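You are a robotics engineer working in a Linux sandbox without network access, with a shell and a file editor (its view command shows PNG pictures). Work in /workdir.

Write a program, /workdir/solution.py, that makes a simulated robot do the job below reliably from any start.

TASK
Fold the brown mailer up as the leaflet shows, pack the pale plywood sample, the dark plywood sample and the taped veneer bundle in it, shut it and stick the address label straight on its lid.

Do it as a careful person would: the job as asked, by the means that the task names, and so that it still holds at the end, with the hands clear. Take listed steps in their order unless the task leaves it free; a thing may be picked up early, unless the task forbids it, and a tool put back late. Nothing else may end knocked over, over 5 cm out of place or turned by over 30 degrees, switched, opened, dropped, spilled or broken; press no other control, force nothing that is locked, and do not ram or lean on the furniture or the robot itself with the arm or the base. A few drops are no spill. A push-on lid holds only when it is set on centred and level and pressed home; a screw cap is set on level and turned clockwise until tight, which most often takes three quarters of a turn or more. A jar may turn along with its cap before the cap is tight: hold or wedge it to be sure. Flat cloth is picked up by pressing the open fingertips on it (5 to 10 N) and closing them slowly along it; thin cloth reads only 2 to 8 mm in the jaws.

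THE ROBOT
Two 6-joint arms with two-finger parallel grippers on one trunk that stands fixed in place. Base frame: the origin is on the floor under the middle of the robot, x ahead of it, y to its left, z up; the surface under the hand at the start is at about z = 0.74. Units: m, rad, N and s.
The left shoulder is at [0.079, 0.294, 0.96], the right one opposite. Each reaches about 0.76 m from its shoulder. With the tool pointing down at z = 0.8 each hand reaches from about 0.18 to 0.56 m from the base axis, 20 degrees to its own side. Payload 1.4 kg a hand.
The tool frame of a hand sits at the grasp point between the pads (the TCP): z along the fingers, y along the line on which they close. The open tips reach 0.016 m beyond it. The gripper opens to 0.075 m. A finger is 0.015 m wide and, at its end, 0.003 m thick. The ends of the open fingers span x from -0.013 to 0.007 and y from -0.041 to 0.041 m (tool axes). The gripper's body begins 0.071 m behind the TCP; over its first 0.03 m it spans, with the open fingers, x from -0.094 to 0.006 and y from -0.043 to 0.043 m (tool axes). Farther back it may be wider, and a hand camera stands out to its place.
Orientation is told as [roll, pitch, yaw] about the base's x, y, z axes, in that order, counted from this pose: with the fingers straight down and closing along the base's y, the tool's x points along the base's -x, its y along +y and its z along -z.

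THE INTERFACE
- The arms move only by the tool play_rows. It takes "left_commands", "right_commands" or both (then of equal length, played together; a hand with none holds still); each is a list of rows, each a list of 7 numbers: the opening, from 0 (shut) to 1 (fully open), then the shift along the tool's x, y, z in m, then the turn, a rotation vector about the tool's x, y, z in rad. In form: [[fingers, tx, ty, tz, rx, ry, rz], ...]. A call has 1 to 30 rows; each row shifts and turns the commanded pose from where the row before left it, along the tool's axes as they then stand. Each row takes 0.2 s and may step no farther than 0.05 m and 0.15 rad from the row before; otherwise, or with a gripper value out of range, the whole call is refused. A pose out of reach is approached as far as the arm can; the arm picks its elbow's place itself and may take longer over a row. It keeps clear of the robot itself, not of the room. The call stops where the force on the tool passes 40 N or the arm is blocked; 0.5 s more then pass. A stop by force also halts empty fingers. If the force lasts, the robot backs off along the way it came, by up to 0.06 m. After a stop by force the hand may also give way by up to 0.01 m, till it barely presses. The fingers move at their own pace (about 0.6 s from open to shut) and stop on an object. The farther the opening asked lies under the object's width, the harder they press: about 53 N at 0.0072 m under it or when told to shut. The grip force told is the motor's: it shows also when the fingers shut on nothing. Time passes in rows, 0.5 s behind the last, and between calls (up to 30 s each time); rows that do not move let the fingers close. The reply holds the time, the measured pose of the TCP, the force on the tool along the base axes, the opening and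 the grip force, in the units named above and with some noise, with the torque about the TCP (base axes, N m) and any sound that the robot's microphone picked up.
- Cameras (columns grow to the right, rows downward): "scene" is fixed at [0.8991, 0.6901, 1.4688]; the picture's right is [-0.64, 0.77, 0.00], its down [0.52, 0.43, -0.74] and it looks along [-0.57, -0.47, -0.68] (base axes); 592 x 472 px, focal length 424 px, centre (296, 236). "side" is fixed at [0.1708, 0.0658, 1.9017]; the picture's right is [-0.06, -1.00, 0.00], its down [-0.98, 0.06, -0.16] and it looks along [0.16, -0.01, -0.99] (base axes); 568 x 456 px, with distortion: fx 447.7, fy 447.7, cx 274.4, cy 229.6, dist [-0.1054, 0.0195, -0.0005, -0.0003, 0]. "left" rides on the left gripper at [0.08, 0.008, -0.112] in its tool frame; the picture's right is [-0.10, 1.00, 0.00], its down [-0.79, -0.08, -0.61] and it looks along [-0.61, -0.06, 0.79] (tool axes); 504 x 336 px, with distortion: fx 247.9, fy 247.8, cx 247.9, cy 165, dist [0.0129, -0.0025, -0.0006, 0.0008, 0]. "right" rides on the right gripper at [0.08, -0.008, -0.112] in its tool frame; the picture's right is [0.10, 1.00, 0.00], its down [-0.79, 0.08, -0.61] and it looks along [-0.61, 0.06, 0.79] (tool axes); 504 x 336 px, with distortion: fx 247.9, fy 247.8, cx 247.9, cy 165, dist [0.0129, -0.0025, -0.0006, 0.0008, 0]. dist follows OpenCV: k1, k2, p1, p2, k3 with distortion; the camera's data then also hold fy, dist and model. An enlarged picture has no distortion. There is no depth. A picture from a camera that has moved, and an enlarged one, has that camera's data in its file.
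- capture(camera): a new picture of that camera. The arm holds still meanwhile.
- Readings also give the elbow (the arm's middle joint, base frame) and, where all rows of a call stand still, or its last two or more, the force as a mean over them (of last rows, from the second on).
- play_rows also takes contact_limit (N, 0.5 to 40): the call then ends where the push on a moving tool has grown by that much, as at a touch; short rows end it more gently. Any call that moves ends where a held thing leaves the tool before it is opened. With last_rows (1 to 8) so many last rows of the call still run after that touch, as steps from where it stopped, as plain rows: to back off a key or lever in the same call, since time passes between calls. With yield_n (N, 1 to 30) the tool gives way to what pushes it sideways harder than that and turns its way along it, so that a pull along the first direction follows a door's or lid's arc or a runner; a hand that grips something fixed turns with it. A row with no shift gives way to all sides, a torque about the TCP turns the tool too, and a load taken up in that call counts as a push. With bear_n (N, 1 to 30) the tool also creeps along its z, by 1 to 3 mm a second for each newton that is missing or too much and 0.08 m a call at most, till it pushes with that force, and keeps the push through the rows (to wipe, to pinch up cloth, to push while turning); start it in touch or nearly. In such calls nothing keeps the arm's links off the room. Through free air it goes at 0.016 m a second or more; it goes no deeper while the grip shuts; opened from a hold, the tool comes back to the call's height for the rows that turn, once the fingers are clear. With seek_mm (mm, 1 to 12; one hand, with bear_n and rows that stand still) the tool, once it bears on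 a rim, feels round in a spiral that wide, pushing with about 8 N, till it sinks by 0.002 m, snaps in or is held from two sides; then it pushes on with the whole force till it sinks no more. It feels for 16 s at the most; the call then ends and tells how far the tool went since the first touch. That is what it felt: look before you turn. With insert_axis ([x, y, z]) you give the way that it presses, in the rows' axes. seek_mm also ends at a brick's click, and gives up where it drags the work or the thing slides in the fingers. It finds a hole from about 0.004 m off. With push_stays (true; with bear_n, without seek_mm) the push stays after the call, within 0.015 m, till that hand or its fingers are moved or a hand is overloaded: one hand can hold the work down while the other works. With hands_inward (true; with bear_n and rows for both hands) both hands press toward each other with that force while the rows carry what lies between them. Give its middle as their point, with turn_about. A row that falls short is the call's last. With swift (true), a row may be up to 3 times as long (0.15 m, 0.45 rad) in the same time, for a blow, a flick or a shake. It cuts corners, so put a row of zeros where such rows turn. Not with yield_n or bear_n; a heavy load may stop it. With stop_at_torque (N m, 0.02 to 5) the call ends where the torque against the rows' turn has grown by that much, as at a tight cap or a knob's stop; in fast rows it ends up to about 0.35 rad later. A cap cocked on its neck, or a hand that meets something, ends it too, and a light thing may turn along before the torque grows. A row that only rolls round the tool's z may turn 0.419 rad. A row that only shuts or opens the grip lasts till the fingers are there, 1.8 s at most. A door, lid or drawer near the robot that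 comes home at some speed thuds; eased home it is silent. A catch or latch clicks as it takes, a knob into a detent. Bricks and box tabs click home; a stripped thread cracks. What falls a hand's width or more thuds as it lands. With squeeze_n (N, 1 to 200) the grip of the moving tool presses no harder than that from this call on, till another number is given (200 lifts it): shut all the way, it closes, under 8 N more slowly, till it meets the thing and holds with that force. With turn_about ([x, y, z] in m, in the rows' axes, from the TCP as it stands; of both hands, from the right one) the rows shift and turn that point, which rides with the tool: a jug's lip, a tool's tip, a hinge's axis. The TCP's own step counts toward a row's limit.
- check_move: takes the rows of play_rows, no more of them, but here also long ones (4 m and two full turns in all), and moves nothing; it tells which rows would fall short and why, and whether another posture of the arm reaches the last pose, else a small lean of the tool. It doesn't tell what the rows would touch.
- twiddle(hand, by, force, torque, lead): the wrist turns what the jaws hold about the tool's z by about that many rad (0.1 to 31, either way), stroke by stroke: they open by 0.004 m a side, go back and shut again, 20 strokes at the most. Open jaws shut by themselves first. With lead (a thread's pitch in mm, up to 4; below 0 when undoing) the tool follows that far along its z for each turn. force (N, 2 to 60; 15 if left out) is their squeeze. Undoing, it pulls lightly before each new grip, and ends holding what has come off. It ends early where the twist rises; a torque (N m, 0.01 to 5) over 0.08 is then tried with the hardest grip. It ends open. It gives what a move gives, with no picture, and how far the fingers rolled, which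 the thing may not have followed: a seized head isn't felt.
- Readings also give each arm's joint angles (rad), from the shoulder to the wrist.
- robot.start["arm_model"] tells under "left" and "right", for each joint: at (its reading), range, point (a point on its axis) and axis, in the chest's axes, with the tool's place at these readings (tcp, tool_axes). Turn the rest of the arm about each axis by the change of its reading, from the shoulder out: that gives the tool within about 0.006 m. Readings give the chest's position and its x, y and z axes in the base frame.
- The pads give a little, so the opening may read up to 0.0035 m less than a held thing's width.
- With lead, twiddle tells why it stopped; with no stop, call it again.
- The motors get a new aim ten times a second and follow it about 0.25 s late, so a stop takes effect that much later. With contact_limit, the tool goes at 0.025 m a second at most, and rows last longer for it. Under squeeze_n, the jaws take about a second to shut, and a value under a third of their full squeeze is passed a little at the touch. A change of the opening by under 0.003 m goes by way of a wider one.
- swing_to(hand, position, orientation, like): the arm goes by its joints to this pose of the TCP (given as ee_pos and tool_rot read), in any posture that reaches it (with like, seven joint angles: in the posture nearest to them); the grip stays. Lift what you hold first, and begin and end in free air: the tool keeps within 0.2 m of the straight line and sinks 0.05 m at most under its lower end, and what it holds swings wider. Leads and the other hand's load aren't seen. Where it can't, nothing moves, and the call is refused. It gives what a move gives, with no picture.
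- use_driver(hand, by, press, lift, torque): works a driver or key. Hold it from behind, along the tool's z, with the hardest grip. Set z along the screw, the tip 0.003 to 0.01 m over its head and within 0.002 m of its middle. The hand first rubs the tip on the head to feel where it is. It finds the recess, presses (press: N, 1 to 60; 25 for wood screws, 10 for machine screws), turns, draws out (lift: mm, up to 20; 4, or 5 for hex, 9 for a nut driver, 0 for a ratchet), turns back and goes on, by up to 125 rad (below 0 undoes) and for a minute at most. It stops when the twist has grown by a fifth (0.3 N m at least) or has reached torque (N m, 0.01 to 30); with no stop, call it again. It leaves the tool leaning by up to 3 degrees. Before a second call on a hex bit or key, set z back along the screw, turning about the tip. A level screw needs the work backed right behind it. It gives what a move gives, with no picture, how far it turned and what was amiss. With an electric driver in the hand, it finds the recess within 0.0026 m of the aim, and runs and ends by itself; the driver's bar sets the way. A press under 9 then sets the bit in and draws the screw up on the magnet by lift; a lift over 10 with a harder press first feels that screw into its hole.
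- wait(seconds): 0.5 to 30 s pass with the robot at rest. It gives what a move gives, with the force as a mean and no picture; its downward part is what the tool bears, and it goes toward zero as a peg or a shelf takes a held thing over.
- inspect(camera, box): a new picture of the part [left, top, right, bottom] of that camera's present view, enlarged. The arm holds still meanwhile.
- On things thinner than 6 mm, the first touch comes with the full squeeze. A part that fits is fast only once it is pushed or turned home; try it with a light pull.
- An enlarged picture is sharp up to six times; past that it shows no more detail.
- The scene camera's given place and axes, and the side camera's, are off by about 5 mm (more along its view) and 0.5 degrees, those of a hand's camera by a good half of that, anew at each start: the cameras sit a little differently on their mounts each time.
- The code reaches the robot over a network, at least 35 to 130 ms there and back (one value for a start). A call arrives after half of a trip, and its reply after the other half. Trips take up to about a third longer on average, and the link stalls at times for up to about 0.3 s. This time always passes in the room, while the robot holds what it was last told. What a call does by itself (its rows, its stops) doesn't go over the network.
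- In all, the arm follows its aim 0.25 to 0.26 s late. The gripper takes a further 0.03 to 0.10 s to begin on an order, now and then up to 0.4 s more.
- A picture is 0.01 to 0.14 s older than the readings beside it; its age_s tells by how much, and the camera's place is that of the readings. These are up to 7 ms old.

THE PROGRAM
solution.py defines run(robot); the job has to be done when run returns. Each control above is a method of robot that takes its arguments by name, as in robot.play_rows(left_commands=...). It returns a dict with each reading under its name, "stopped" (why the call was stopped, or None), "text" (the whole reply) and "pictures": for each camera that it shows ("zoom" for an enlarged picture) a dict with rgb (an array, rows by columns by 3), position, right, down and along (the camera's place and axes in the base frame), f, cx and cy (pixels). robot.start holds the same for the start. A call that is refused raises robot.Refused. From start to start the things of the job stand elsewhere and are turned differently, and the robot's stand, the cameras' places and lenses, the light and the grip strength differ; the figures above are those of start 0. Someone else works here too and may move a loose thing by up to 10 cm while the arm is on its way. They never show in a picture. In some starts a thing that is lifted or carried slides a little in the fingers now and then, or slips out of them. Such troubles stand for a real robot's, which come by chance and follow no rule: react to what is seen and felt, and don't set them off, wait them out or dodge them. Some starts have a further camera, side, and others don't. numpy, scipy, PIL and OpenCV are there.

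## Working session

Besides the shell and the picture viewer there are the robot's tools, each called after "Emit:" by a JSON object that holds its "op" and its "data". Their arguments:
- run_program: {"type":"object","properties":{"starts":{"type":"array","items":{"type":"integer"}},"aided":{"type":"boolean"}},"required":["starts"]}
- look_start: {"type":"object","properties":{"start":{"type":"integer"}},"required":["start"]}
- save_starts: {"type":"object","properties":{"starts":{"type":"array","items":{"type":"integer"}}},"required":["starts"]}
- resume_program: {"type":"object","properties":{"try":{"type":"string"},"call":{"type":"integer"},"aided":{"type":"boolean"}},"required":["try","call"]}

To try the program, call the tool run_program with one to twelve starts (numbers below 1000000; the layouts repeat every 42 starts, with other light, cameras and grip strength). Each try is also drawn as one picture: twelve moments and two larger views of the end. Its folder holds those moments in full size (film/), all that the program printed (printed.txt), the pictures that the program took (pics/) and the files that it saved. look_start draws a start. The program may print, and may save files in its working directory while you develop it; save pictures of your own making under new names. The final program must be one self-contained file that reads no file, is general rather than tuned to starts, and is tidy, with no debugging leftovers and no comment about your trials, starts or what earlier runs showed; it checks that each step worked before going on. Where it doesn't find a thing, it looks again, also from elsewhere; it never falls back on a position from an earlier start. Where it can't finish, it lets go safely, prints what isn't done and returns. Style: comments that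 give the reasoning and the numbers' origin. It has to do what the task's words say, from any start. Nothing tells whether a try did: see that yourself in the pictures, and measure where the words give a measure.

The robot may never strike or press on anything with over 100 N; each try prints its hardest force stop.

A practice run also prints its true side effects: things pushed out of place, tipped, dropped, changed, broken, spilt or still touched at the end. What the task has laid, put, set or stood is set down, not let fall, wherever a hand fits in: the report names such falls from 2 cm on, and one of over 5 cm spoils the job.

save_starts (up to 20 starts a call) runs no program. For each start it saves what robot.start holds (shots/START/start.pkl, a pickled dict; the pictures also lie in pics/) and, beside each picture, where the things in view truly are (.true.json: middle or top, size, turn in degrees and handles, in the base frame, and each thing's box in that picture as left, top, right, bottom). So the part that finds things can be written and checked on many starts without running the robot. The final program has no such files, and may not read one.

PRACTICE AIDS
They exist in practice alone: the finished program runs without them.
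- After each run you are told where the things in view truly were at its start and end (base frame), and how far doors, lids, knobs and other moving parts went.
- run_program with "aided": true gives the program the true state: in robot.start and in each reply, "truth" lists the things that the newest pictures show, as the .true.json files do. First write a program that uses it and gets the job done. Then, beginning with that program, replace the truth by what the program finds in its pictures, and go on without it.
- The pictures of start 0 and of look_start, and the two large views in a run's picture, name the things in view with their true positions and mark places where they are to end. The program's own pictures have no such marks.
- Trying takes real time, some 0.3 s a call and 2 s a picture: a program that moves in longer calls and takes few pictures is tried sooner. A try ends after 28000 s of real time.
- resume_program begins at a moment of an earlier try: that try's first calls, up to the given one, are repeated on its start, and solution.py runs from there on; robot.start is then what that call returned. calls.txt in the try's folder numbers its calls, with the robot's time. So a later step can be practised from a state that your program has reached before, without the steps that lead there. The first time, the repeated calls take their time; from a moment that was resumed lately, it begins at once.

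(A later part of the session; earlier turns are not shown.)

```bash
    for lid, radius, tilt, jaws in ((72, 87, 30, WEDGE), (72, 86, 15, 52), (74, 83, 15, 75), (78, 80, 15, 75),
                                    (83, 78, 15, 75), (89, 78, 15, 75), (90, 78, 5, 75)):
        add(lid, 90, tilt, on_lid(radius, jaws))
    drawn_back(45)
    return stages


def shut_lid(rig, _):
    """Shuts the lid. The shut mailer has no handle to be slid by, so it has to stand well for the label too."""
    cost = plan_label(rig.posed(l=90, tf=90))[0]
    plan = plan_solo(rig, closing_stages(rig)) if cost < np.inf else Plan()
    yield max(plan.cost, cost / 2)
    hand, (above, at, *way, away) = plan.hand, plan.goals
    arm, extra = rig.arm[hand], 0 * Z
    make_room_for(rig, hand)
    travel(rig, hand, above, above.jaws)
    rig.go({hand: at}, step=12)
    for goal, angles in zip(way, (stage.angles for stage in plan.stages[2:])):
        wedged, lid = angles["tf"] > 110, fold(angles)["l"][0]
        if not wedged and arm.jaws == WEDGE and arm.opening > WEDGE + 3:  # the fold has spread the jaws
            rig.grip(hand, arm.opening + 4)
            goal = goal.but(jaws=max(goal.jaws, arm.jaws))
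        for _ in range(1 if angles["l"] < 70 else 3):  # the flap's way behind the front wall needs the most care
            rig.go({hand: goal.but(force=goal.force + extra)}, step=7, turn=0.07)
            wanted = extra + (0.3 if angles["l"] < 70 else 0.6) * rig.missing_force(hand)
            if wedged:  # the force toward the hinge is at its limit already
                wanted += lid[:, 1] * (np.clip(wanted @ lid[:, 1], -1, 0) - wanted @ lid[:, 1])
            change, extra = norm(wanted - extra), at_most(wanted, 5)
            if change < 0.35:
                break
        if angles["tf"] == 102 and (rig.at(hand, goal.point) - goal.p)[2] > 9:
            raise Trouble("the tuck flap does not bend")
        if angles["tf"] == 113 and arm.opening > WEDGE + 7:
            raise Trouble("the tuck flap has slipped between the jaws")
    rig.go({hand: goal.but(p=rig.at(hand, goal.point), force=-12 * Z)})
    rig.wait(15)  # the lid's crease sets, so that the flap's friction holds it
    rig.go({hand: goal.but(p=rig.at(hand, goal.point), force=0 * Z)})
    rig.go({hand: away}, step=10)
    rig.angles = bent(rig.angles, l=180 - rig.angles["bw"], tf=90)


# ======================================================================================================================
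# The label
# ======================================================================================================================

LABEL_AT = array([20, 8, 65.0])  # its middle on the lid; it lies across the lid, right of the middle, as on the leaflet
SLOPES = (5, 15, 25, 35, 45, 52)  # at which the right hand may hold it; 25 degrees peel and lay best


def plan_laying(rig, holds, liking=(0,)):
    """Plans for the best of the holds: its cost, its number, the right hand's way down and the left hand's pin.

    A hold is the tool's axes in those of the label, and the middle of the label's far edge from the finger tips. That
    edge touches the lid first and the hand comes down round it, so that the label lies down flat and straight.
    """
    def arc(R, edge, slope):
        return [Goal(LABEL_AT + [-edge[0], LABEL[1] - edge[1] * np.cos(a), edge[1] * np.sin(a) + up], rot(X, -slope) @ R)
                for a, up in zip(rad([slope, *np.linspace(slope, 3.5, 5)]), (35, 0, 0, 0, 0, 0))]

    ways, touch = [arc(R, edge, slope) for R, edge in holds for slope in SLOPES], {"l": 20}
    liking = [cost + ((slope - 25) / 18) ** 2 for cost in liking for slope in SLOPES]
    costs = rate_ways(rig, RIGHT, [[way[0], way[-1], way[-1].by(0, -45, 40)] for way in ways], liking, [touch] * 3)
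    pins = [Goal(LABEL_AT + [0, 22, 3], R, 40) for R in LEANS]
    _, B, pin_costs = rate_goals(rig, LEFT, pins, rig.angles, touch)
    pin_costs += 3 * np.abs(LEANS[:, 1, 1]) + 4 * (1 + LEANS[:, 2, 2])  # best upright, with the tips across the label
    best = np.inf, None, None, None
    for i in np.argsort(costs)[:16]:
        if costs[i] >= best[0]:
            break
        _, layer, _ = rate_goals(rig, RIGHT, [ways[i][-1], ways[i][-1].by(0, -40, 4)], rig.angles, touch)
        total = costs[i] + pin_costs + crowd(np.min([apart(B, other) for other in layer], 0) - 10)
        if total.min() < best[0]:
            best = total.min(), i // len(SLOPES), ways[i], pins[total.argmin()]
    return best


def close_to_feeder(blocks):
    """The blocks for a hand that takes the label: the feeder without its margin, and not the label."""
    feeder = copy.copy(blocks["feeder"])
    feeder.half = array([60, 59, 38], np.float32)
    return {name: feeder if name == "feeder" else block for name, block in blocks.items() if name != "label"}


def plan_label(rig):
    """Plans the label's whole trip: its cost, the right hand's way at the feeder and on the lid, and the pin.

    The jaws take the free end, bend it straight across its length and peel it off in that line, so nothing twists it.
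    """
    def peel(R, slope):
        take = Goal([0, -HELD, LABEL_Z - TABLE], rot(X, -slope) @ R, max(28, slope - 22))
        rise = rad(max(slope, 25))
        off = length * array([0, 1 - np.cos(rise), np.sin(rise)])
        goals = (take.by(*-35 * (R if slope < 60 else take.R)[:, 2]), take, take.by(*0.4 * off, jaws=0),
                 take.by(*off + 35 * Z, jaws=0))
        return [rig.into(goal, rig.things["label"]) for goal in goals]

    rig = copy.copy(rig)
    rig.blocks = close_to_feeder(rig.blocks)
    length, slopes = HELD + LABEL[1], (*SLOPES, 60, 68)
    grips = [(skew, rot(Z, skew) @ aim(90, 90, roll)) for skew in range(-50, 51, 10) for roll in (90, -90)]
    ways = [peel(R, slope) for _, R in grips for slope in slopes]
    liking = [((slope - 25) / 18) ** 2 + (skew / 28) ** 2 for skew, _ in grips for slope in slopes]
    costs = rate_ways(rig, RIGHT, ways, liking, [{"feeder": 20}] * 4).reshape(len(grips), -1)
    cost, i, way_down, pin = plan_laying(rig, [(R, length * Y) for _, R in grips], costs.min(1))
    return cost, pin and ways[i * len(slopes) + costs[i].argmin()], way_down, pin


def fetch_label(rig):
    """Looks at the feeder again, since it may have been moved, and peels the label off."""
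    gaze(rig, RIGHT, array([*rig.things["label"][:2], LABEL_Z]), 230)
    views = [snap(rig, "right")]
    pose, share = fit_label(views, find_label(views)[0])
    if share < 0.4 or norm((pose - rig.things["label"])[:2]) > 150:
        raise Trouble("the label is not on its feeder")
    note_label(rig, pose)
    cost, way, way_down, pin = plan_label(rig)
    if cost == np.inf:
        raise Trouble("no hand can bring the label to the lid")
    before, take, *off = way
    rig.blocks = dict(close_to_feeder(rig.blocks), label=Block([*pose[:2], LABEL_Z], pose[2], [*LABEL[:2], 1]))
    make_room_for(rig, RIGHT)
    travel(rig, RIGHT, before, before.jaws)
    del rig.blocks["label"]
    rig.go({RIGHT: take}, step=10)
    rig.grip(RIGHT, 0, hold=4, squeeze_n=20)
    rig.label_plan = way_down, pin
    rig.go({RIGHT: off}, step=6)


def held_label(rig, slope):
    """How the label hangs in the right hand, as a hold for plan_laying, or None; slope is how it should hang."""
    grip = Goal(rig.to_base(rig.at(RIGHT)), rig.axes @ rot(X, -slope))
    middle, cameras = grip.p + HELD * grip.R[:, 1], list(rig.fixed)
    with suppress(Trouble):
        gaze(rig, LEFT, middle, 300, 60)
        cameras.append("left")
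    x, share = fit_sheet([snap(rig, camera, middle + 80 * BOTH_WAYS) for camera in cameras], grip)
    if share < 0.25:
        return None
    left, right = (sheet(grip, x, LABEL * [[-1, 1, 0], [1, 1, 0]]) - grip.p) @ rig.axes
    edge = (left + right) / 2
    axes = frame(np.cross(right - left, edge), right - left)
    return axes.T @ rig.tool_axes(RIGHT), edge @ axes


def lay_label(rig):
    """Lays the held label on the lid. It clings to the fingers, so the left hand pins it while the right lets go."""
    way, pin = rig.label_plan
    make_room_for(rig, RIGHT)
    travel(rig, RIGHT, way[0], load=40)
    for _ in range(2):  # it may have turned in the jaws as it came off the feeder
        rig.go_exactly(RIGHT, way[0], 1.5, step=15)
        hang = held_label(rig, deg(np.arccos(abs(way[0].R[2, 1]))))
        _, _, new_way, new_pin = plan_laying(rig, [hang]) if hang else [None] * 4
        if not new_way:
            break
        turn, way, pin = deg(norm(logm(way[0].R.T @ new_way[0].R))), new_way, new_pin
        rig.go({RIGHT: way[0].by(0, 0, 10)}, step=15)
        if turn < 6:
            break
    rig.go_exactly(RIGHT, way[0].by(0, 0, -25), 1.5, step=10)
    rig.label_plan, rig.label_laid = None, True
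    rig.go({RIGHT: way[1:]}, step=6)
    hold(rig, LEFT, pin, 10)
    rig.grip(RIGHT, 10, hold=3)
    rig.go({RIGHT: [way[-1].by(0, -24, 1, jaws=10), way[-1].by(0, -40, 4, jaws=10)]}, step=3)
    let_go(rig, LEFT)
    make_room_for(rig, RIGHT)
    rig.go({RIGHT: way[-1].by(0, -45, 40, jaws=40)})


def smooth_label(rig):
    """The parted finger tips press the label on with 10 N, from its middle toward its ends."""
    Rs = [R for R in LEANS if R[2, 2] < -0.8 and abs(R[0, 1]) > 0.9]
    liking = [6 * (1 + R[2, 2]) + 20 * abs(R[2, 1]) for R in Rs]  # both tips are to touch
    plan = plan_solo(rig, [Posed([Goal(LABEL_AT + [0, y, up], R, 44) for R in Rs], rig.angles, {"l": 20}, liking)
                           for y, up in ((0, 41.5), (-38, 2.5), (38, 2.5))])
    if not plan.hand:
        raise Trouble("no hand can press the label on")
    hand, on = plan.hand, plan.goals[0].by(0, 0, -40)
    make_room_for(rig, hand)
    travel(rig, hand, on.by(0, 0, 40), 44)
    for y in (0, -18, -38, 18, 38):
        rig.go({hand: [on.by(0, y, 10), on.by(0, y, 1), on.by(0, y, 0, force=-10 * Z)]}, step=10, hold=1)
        rig.go({hand: [on.by(0, y, 1), on.by(0, y, 10)]})
    rig.go({hand: on.by(0, 0, 45)})


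def stick_label(rig, _):
    """Sticks the label on, going on from where an earlier attempt ended, and looks whether it is there."""
    yield 0
    if not rig.label_laid:
        if not rig.label_plan:
            fetch_label(rig)
        lay_label(rig)
    smooth_label(rig)
    park(rig)
    middle, wanted = rig.to_base(LABEL_AT), array(rig.base_pose(*LABEL_AT[:2], 0))
    views = gazes(rig, [middle[:2]], 260, middle[2])
    views += [snap(rig, camera, middle + 80 * BOTH_WAYS) for camera in rig.fixed]
    pose, share = fit_block(views, wanted, LABEL, middle[2], paling, ends_paper)
    rig.label_laid = share > 0.3
    if not rig.label_laid:
        raise Trouble("the label is not on the lid")
    rig.label_askew = abs(pose[2] - wanted[2])


EOF
cat > tidy/tz_job.py <<'EOF'
# ======================================================================================================================
# The job
# ======================================================================================================================

def under(rig, angle, *creases):
    return [name for name in creases if rig.angles[name] < angle]


# The steps, in the leaflet's order. undone(rig) lists the parts of a step that are still to do, and work(rig, part)
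# plans and does one of them. Up to the cost `good`, a step is done where the mailer stands. The angles are the least
# with which the next steps work.
Step = namedtuple("Step", "name undone work good")
STEPS = [
    Step("crease the front wall", lambda rig: under(rig, 14, "fw"), crease_front_wall, 6),
    Step("raise the front wall", lambda rig: under(rig, 79 if rig.front_pushes < 2 else 66, "fw"), raise_front_wall, 12),
    Step("fold the back ears", lambda rig: under(rig, 68, "rbe", "lbe"), fold_back_ear, 5.5),
    Step("raise the back wall", lambda rig: under(rig, 36, "bw") and ["rbe", "lbe"], raise_back_wall, 13),
    Step("fold the front ears", lambda rig: under(rig, 66, "rfe", "lfe"), fold_front_ear, 6),
    Step("raise the sides", lambda rig: under(rig, 15, "row", "low"), raise_side, 5),
    Step("roll the sides in", lambda rig: [side + "ow" for side in "rl" if side not in rig.latched], roll_side, 6.5),
    Step("pack the samples", lambda rig: [name for name in SAMPLES if name not in rig.packed], pack, 12),
    Step("fold the wings", lambda rig: under(rig, 50, "l") and under(rig, 91, "rlw", "llw"), fold_wing, 8),
    Step("fold the tuck flap", lambda rig: under(rig, 38, "tf"), fold_tuck_flap, 9),
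    Step("shut the lid", lambda rig: under(rig, 170 - rig.angles["bw"], "l"), shut_lid, 7),
    Step("stick the label on", lambda rig: ["label"] if rig.label_askew is None else [], stick_label, np.inf),
]


def plan_step(rig, step, parts):
    """The cheapest of these parts of a step: its cost, and its work, ready to be resumed."""
    works = {part: step.work(rig, part) for part in parts}
    cost, part = min((next(work), part) for part, work in works.items())
    return cost, works[part]


def passed_over(rig, way, grow):
    """The cells that the mailer comes within 22 mm of on a way, and those within grow of where it ends."""
    return np.any([footprint(rig.moved(pose), 22) for pose in way] + [footprint(rig.moved(way[-1]), grow)], 0)


def lying_in(rig, cells):
    return [name for name in SAMPLES if name not in rig.packed
            and cells[rig.blocks[name].away(GRID + (TABLE + SAMPLE[2]) * Z) == 0].any()]


def restage(rig, step, parts, cost):
    """Slides the mailer to where a step costs less, after setting aside the samples in the way; False if it can't."""
    best, choice, began = min(cost - 2, 30), None, time.process_time()
    stuck = {name for name in SAMPLES
             if name in rig.blocks and grip_cost(rig, name) == np.inf and next(rake(rig, name)) == np.inf}
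    for way in routes(rig):
        if time.process_time() - began > (60 if cost == np.inf and not choice else 20):
            break
        used = passed_over(rig, way, 75)  # the hands need some room round the mailer, except to pack it
        aside = lying_in(rig, passed_over(rig, way, 22) if step.work is pack else used)
        if (len(way) == 1 and not aside) or stuck & set(aside) or not all(spare_places(rig, n, used) for n in aside):
            continue
        there = rig.moved(way[-1])
        there.blocks = {name: block for name, block in rig.blocks.items() if name not in aside}
        cost_there = plan_step(there, step, parts)[0] + max(0, len(way) - 8) / 2
        if cost_there < best:
            best, choice = cost_there, (way, used, aside)
        if cost_there < step.good:
            break
    if not choice:
        return False
    way, used, aside = choice
    for name in sorted(aside, key=lambda name: -abs(rig.things[name][1])):
        transfer(rig, name, spare_places(rig, name, used))
    for _ in range(3):
        park(rig)
        if len(way) > 1:
            way = slide(rig, way)
            park(rig)
        look(rig)
        if len(way) < 3 or np.abs(way[0] - rig.pose()).max() > 20:
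            break
        way[0] = rig.pose()
    return True


def perform(rig, step, parts, elsewhere):
    """Does one part of a step. The mailer is moved first where that helps, or where the step is wanted elsewhere."""
    mishaps = 0
    for moves in range(6):
        cost, work = plan_step(rig, step, parts)
        cost_here = np.inf if elsewhere and not moves and step.good < np.inf else cost
        if cost_here < step.good or moves == 5 or (mishaps > 1 and cost < np.inf):
            break
        try:
            if not restage(rig, step, parts, cost_here):
                break
        except Trouble as trouble:
            print(f"Trying again: {trouble}.")
            mishaps += 1
            retreat(rig)
            look(rig)
    if cost == np.inf:
        raise Trouble(f"the arms find no way to {step.name}")
    next(work, None)


def retreat(rig):
    """After a mishap, each hand near the mailer stops pressing, lets go and draws back; then both park."""
    for hand, arm in rig.arm.items():
        tips = rig.at(hand)
        if norm(tips[:2]) < 300 and tips[2] < 260:
            # Shut fingers may be in a gap, so they open only to let go of something; a label on its way is kept.
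            jaws = min(75, arm.opening + 14 * (arm.opening > 1 or rig.label_laid))
            free = rig.goal(hand).but(p=tips, force=0 * Z, jaws=0 if rig.label_plan and hand == RIGHT else jaws)
            with suppress(Trouble):
                rig.go({hand: free}, squeeze_n=200)
            with suppress(Trouble):
                rig.go({hand: backed(rig, hand, free, 70)}, step=20)
    rig.held = {}
    for hand in in_turn(rig):
        try:
            park(rig, hand)
        except Trouble:  # the robot's own swing is the last resort
            rig.arm[hand].measured = WATCH.copy()
            rig.arm[hand].rest()
            rig.anchor(hand)


def do_steps(rig):
    """Does the first undone step and looks at the result, again and again till none is left."""
    attempts, blocked, began = Counter(), None, time.process_time()
    while step := next((step for step in STEPS if step.undone(rig)), None):
        parts = step.undone(rig)
        task = step.name, len(parts)
        attempts[task] += 1
        if attempts[task] > 6 or time.process_time() - began > 900:
            raise Trouble(f"the attempts to {step.name} don't succeed")
        rig.wary = attempts[task] > 1
        try:  # what has failed twice, or was blocked, is tried in another place
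            perform(rig, step, parts, elsewhere=task == blocked or attempts[task] in (3, 5))
            blocked = None
            park(rig)
        except Exception as error:  # whatever it was, the pictures will tell how things stand
            print(f"Trying again: {error}.")
            blocked = task if isinstance(error, Blocked) else None
            retreat(rig)
        look(rig)


def run(robot):
    rig = Rig(robot)
    try:
        survey(rig)
        look(rig)
        do_steps(rig)
    except Exception as error:
        print(f"Giving up: {error}.")
        print("Not done: " + ", ".join(step.name for step in STEPS if step.undone(rig)) + ".")
        retreat(rig)
        return
    if rig.label_askew > 10:
        print(f"Not done: the label is on the lid, but {rig.label_askew:.0f} degrees askew.")
    else:
        print(f"Done: the mailer is packed and shut, and its label is straight to {rig.label_askew:.0f} degrees.")
EOF
sed -i 's/^from collections import namedtuple/from collections import Counter, namedtuple/' tidy/t0_arm.py
cat > tools/mkt.py <<'EOF'
# mkt.py [dev] [OUT]: builds the tidy program; with dev, appends the logging wrapper
import sys
parts=['t0_arm','t1_mailer','t2_plan','t3_pictures','t4_table','t5_shape','t6_look','t7_walls','t8_move','t9_lid','tz_job']
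s=''.join(open(f'/workdir/tidy/{n}.py').read() for n in parts)
args=sys.argv[1:]
if 'dev' in args: s+=open('/workdir/tools/devwrap.py').read(); args.remove('dev')
open(args[0] if args else '/workdir/solution.py','w').write(s)
long=[(i+1,len(l)) for i,l in enumerate(s.split('\n')) if len(l)>120]
print(len(s.split('\n')),'lines; too long:',long[:40])
EOF
cp solution.py src/built_x22.py; python3 tools/mkt.py /tmp/tidy.py; python3 -c "
import pyflakes" 2>&1; cd /tmp && python3 -c "import tidy"; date
```

```text
3497 lines; too long: [(1402, 121), (2256, 121), (2872, 122), (2892, 124), (2976, 121), (3186, 121), (3351, 121)]
Traceback (most recent call last):
  File "<string>", line 2, in <module>
    import pyflakes
ModuleNotFoundError: No module named 'pyflakes'
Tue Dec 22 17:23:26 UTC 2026
```

```bash
cd /workdir; ls; ls tidy tools; wc -l tidy/*; cat tools/mkt.py; cat tools/mock.py
```

```text
pics
runs
shots
solution.py
src
start0
tidy
tools
view
tidy:
t0_arm.py
t1_mailer.py
t2_plan.py
t3_pictures.py
t4_table.py
t5_shape.py
t6_look.py
t7_walls.py
t8_move.py
t9_lid.py
tz_job.py

tools:
brief.sh
cal.py
cal2.py
cal3.py
cals.pkl
csim.py
design.py
dry.py
fb.py
fing.py
keep.py
last.sh
lay.py
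layouts.pkl
looks.py
maps.py
mk.py
mkt.py
mock.py
o.py
off.py
parts.py
pl.py
plan.py
pnp.pkl
poses.npy
r.py
rec.py
refit.py
s58.py
ser.py
sub.py
summ.py
sweep.sh
t1.py
tab.py
truths.pkl
vz.py
   546 tidy/t0_arm.py
   116 tidy/t1_mailer.py
   503 tidy/t2_plan.py
   335 tidy/t3_pictures.py
   208 tidy/t4_table.py
   279 tidy/t5_shape.py
   186 tidy/t6_look.py
   522 tidy/t7_walls.py
   304 tidy/t8_move.py
   337 tidy/t9_lid.py
   160 tidy/tz_job.py
  3496 total
# mkt.py [dev] [OUT]: builds the tidy program; with dev, appends the logging wrapper
import sys
parts=['t0_arm','t1_mailer','t2_plan','t3_pictures','t4_table','t5_shape','t6_look','t7_walls','t8_move','t9_lid','tz_job']
s=''.join(open(f'/workdir/tidy/{n}.py').read() for n in parts)
args=sys.argv[1:]
if 'dev' in args: s+=open('/workdir/tools/devwrap.py').read(); args.remove('dev')
open(args[0] if args else '/workdir/solution.py','w').write(s)
long=[(i+1,len(l)) for i,l in enumerate(s.split('\n')) if len(l)>120]
print(len(s.split('\n')),'lines; too long:',long[:40])
# smoke test of solution.py on an ideal robot: mock.py START
import os,sys,pickle,json,glob
s0=int(sys.argv[1]); os.makedirs(f'/tmp/m_start{s0}',exist_ok=True); os.chdir(f'/tmp/m_start{s0}'); exec(open(os.environ.get('SOL','/workdir/solution.py')).read())
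class Mock:
    Refused=Exception
    def __init__(s):
        s.start=pickle.load(open(f'/workdir/shots/{s0%42}/start.pkl','rb')); s.t=0; s.n=0
        s.start['truth']=[t for f in glob.glob(f'/workdir/shots/{s0%42}/pics/*.true.json') for t in json.load(open(f))['things']]
        if 0:
            for h in NAME: s.start[NAME[h]+'_joint angles']=np.insert(CMD[h]['qc'],2,0)
            s.start['truth']=[]; ANG.update(CMD['ang'])
        s.pose={h:fk(h,np.delete(A(s.start[NAME[h]+'_joint angles']),2))[:2] for h in NAME}; s.l=dict(s.start,text='',stopped=None,truth=[]); s.l['text']='t: 0'
    def play_rows(s,**k):
        for h in NAME:
            p,R=s.pose[h]
            for r in k.get(NAME[h]+'_commands',[]): p=p+R@A(r[1:4])*1000; R=R@expm(r[4:]); s.l[NAME[h]+'_opening']=r[0]*.075
            s.pose[h]=p,R; s.l[NAME[h]+'_joint angles']=np.insert(ik(h,p,R)[0],2,0)
        s.t+=.5+.2*max(len(k.get(n+'_commands',[])) for n in NAME.values()); s.l['t']=round(s.t,1); return dict(s.l)
    def capture(s,camera): return dict(s.l,pictures=s.start['pictures'])
    def inspect(s,**k): return dict(s.l)
    def wait(s,seconds): return dict(s.l)
    def swing_to(s,**k): return dict(s.l)
Rig.need=lambda s,h:A([0,0,1e-6]); Rig.at=lambda s,h,pt=TIP:s.goal(h,pt).p
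ANG={k:0 for k in(*PANELS,'tilt')}; ANG.update({a.split('=')[0]:float(a.split('=')[1]) for a in sys.argv[2:]}); _tr=Rig.truth
_b=Rig.box
def _box(s):
    if not hasattr(s,'boxed'): _b(s); s.boxed=1
Rig.box=_box
def after(name,f):
    old=globals()[name]
    def new(b,*a,**k):
        g=old(b,*a,**k); yield next(g); next(g,None); b.latched.add(a[0]); b.ang=bent(b.ang,**f(*a))
    globals()[name]=new
after('roll',lambda n:dict({n+k:a for k,a in LATCHED.items()},fw=87,bw=84))
_tk=take_ear
def take_ear(b,h,*a):
    try: _tk(b,h,*a)
    except Short as e:
        if str(e)!='ear slips': raise
fit_sheet=lambda *a:(A([2,1,0,-4,1,3,0.]),1); Rig.axes=lambda s,h:s.goal(h).R
def look(b): b.truth(); log('ANG',b.last['t'],A([*b.c[:2],b.yaw]).round())
def survey(b):
    b.box(); b.joints({h:WATCH for h in NAME},75); T={n.split()[0]:A([t['centre'][0]*1000,t['centre'][1]*1000,t['yaw']]) for n,t in b.th.items() if 'sample' in n or 'bundle' in n or n=='address label'}
    for n,k in zip(SAMPLES,('pale','dark','taped')): note(b,n,T[k])
    note_label(b,T['address']); views=[View(p) for c,p in m.start['pictures'].items() if c in b.fixed]; st=m.start
    for v in views: mask_arms(v,{h:(np.delete(A(st[NAME[h]+'_joint angles']),2),75,0) for h in NAME})
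    known=footprint(b,25)|np.any([k.away(GRID*[1,1,0]+k.c*Z)<(55 if n=='feeder' else 30) for n,k in b.blocks.items()],0)|((GRID[...,0]<590)&(GRID[...,0]>200)&(np.abs(GRID[...,1]-40)<600)); b.blocks['clutter']=Clutter(views,known)
_sv=survey
def survey(b):
    _sv(b)
    if os.environ.get('FROM'):
        l=pickle.load(open(glob.glob(f"/workdir/runs/{os.environ['FROM']}_start{s0}/fits.pkl")[0],'rb')); b.set(*l['pose']); c=b.blocks['clutter']; c.gap=l['clutter'].astype(np.float32); c.table=l['table']
_rt=retreat
def retreat(b):
    if not os.path.exists('state.pkl'): pickle.dump({k:v for k,v in b.__dict__.items() if k not in('r','last','cams')},open('state.pkl','wb'))
    if os.environ.get('STOP','1')=='1': raise KeyboardInterrupt
    _rt(b)
if os.path.exists('state.pkl'): os.remove('state.pkl')
label_on=lambda b,p,*a:(A(p),1); seek=lambda *a:0; snap=lambda *a:None; find_label=lambda v:(0,0); fit_label=lambda v,p:(B.things['label'],1)
_rd=Arm.read
def _r(s,l): _rd(s,l); s.opening=47 if abs(s.opening-40)<.1 else s.opening
Arm.read=_r; _i=Rig.__init__
def _init(s,r): global B; B=s; _i(s,r)
Rig.__init__=_init
m=Mock(); t0=time.time()
try: run(m)
except KeyboardInterrupt: log('FAIL',[l for l in open('log.txt') if l.startswith('STEP')][-1:])
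print('start',s0,'time',round(m.t),'cpu',round(time.time()-t0)); print(''.join(l[:170].rstrip()+'\n' for l in open('log.txt') if l.startswith(tuple(os.environ.get('SHOW','FAIL,RETRY,END,plan,transfer,label').split(',')))))
```

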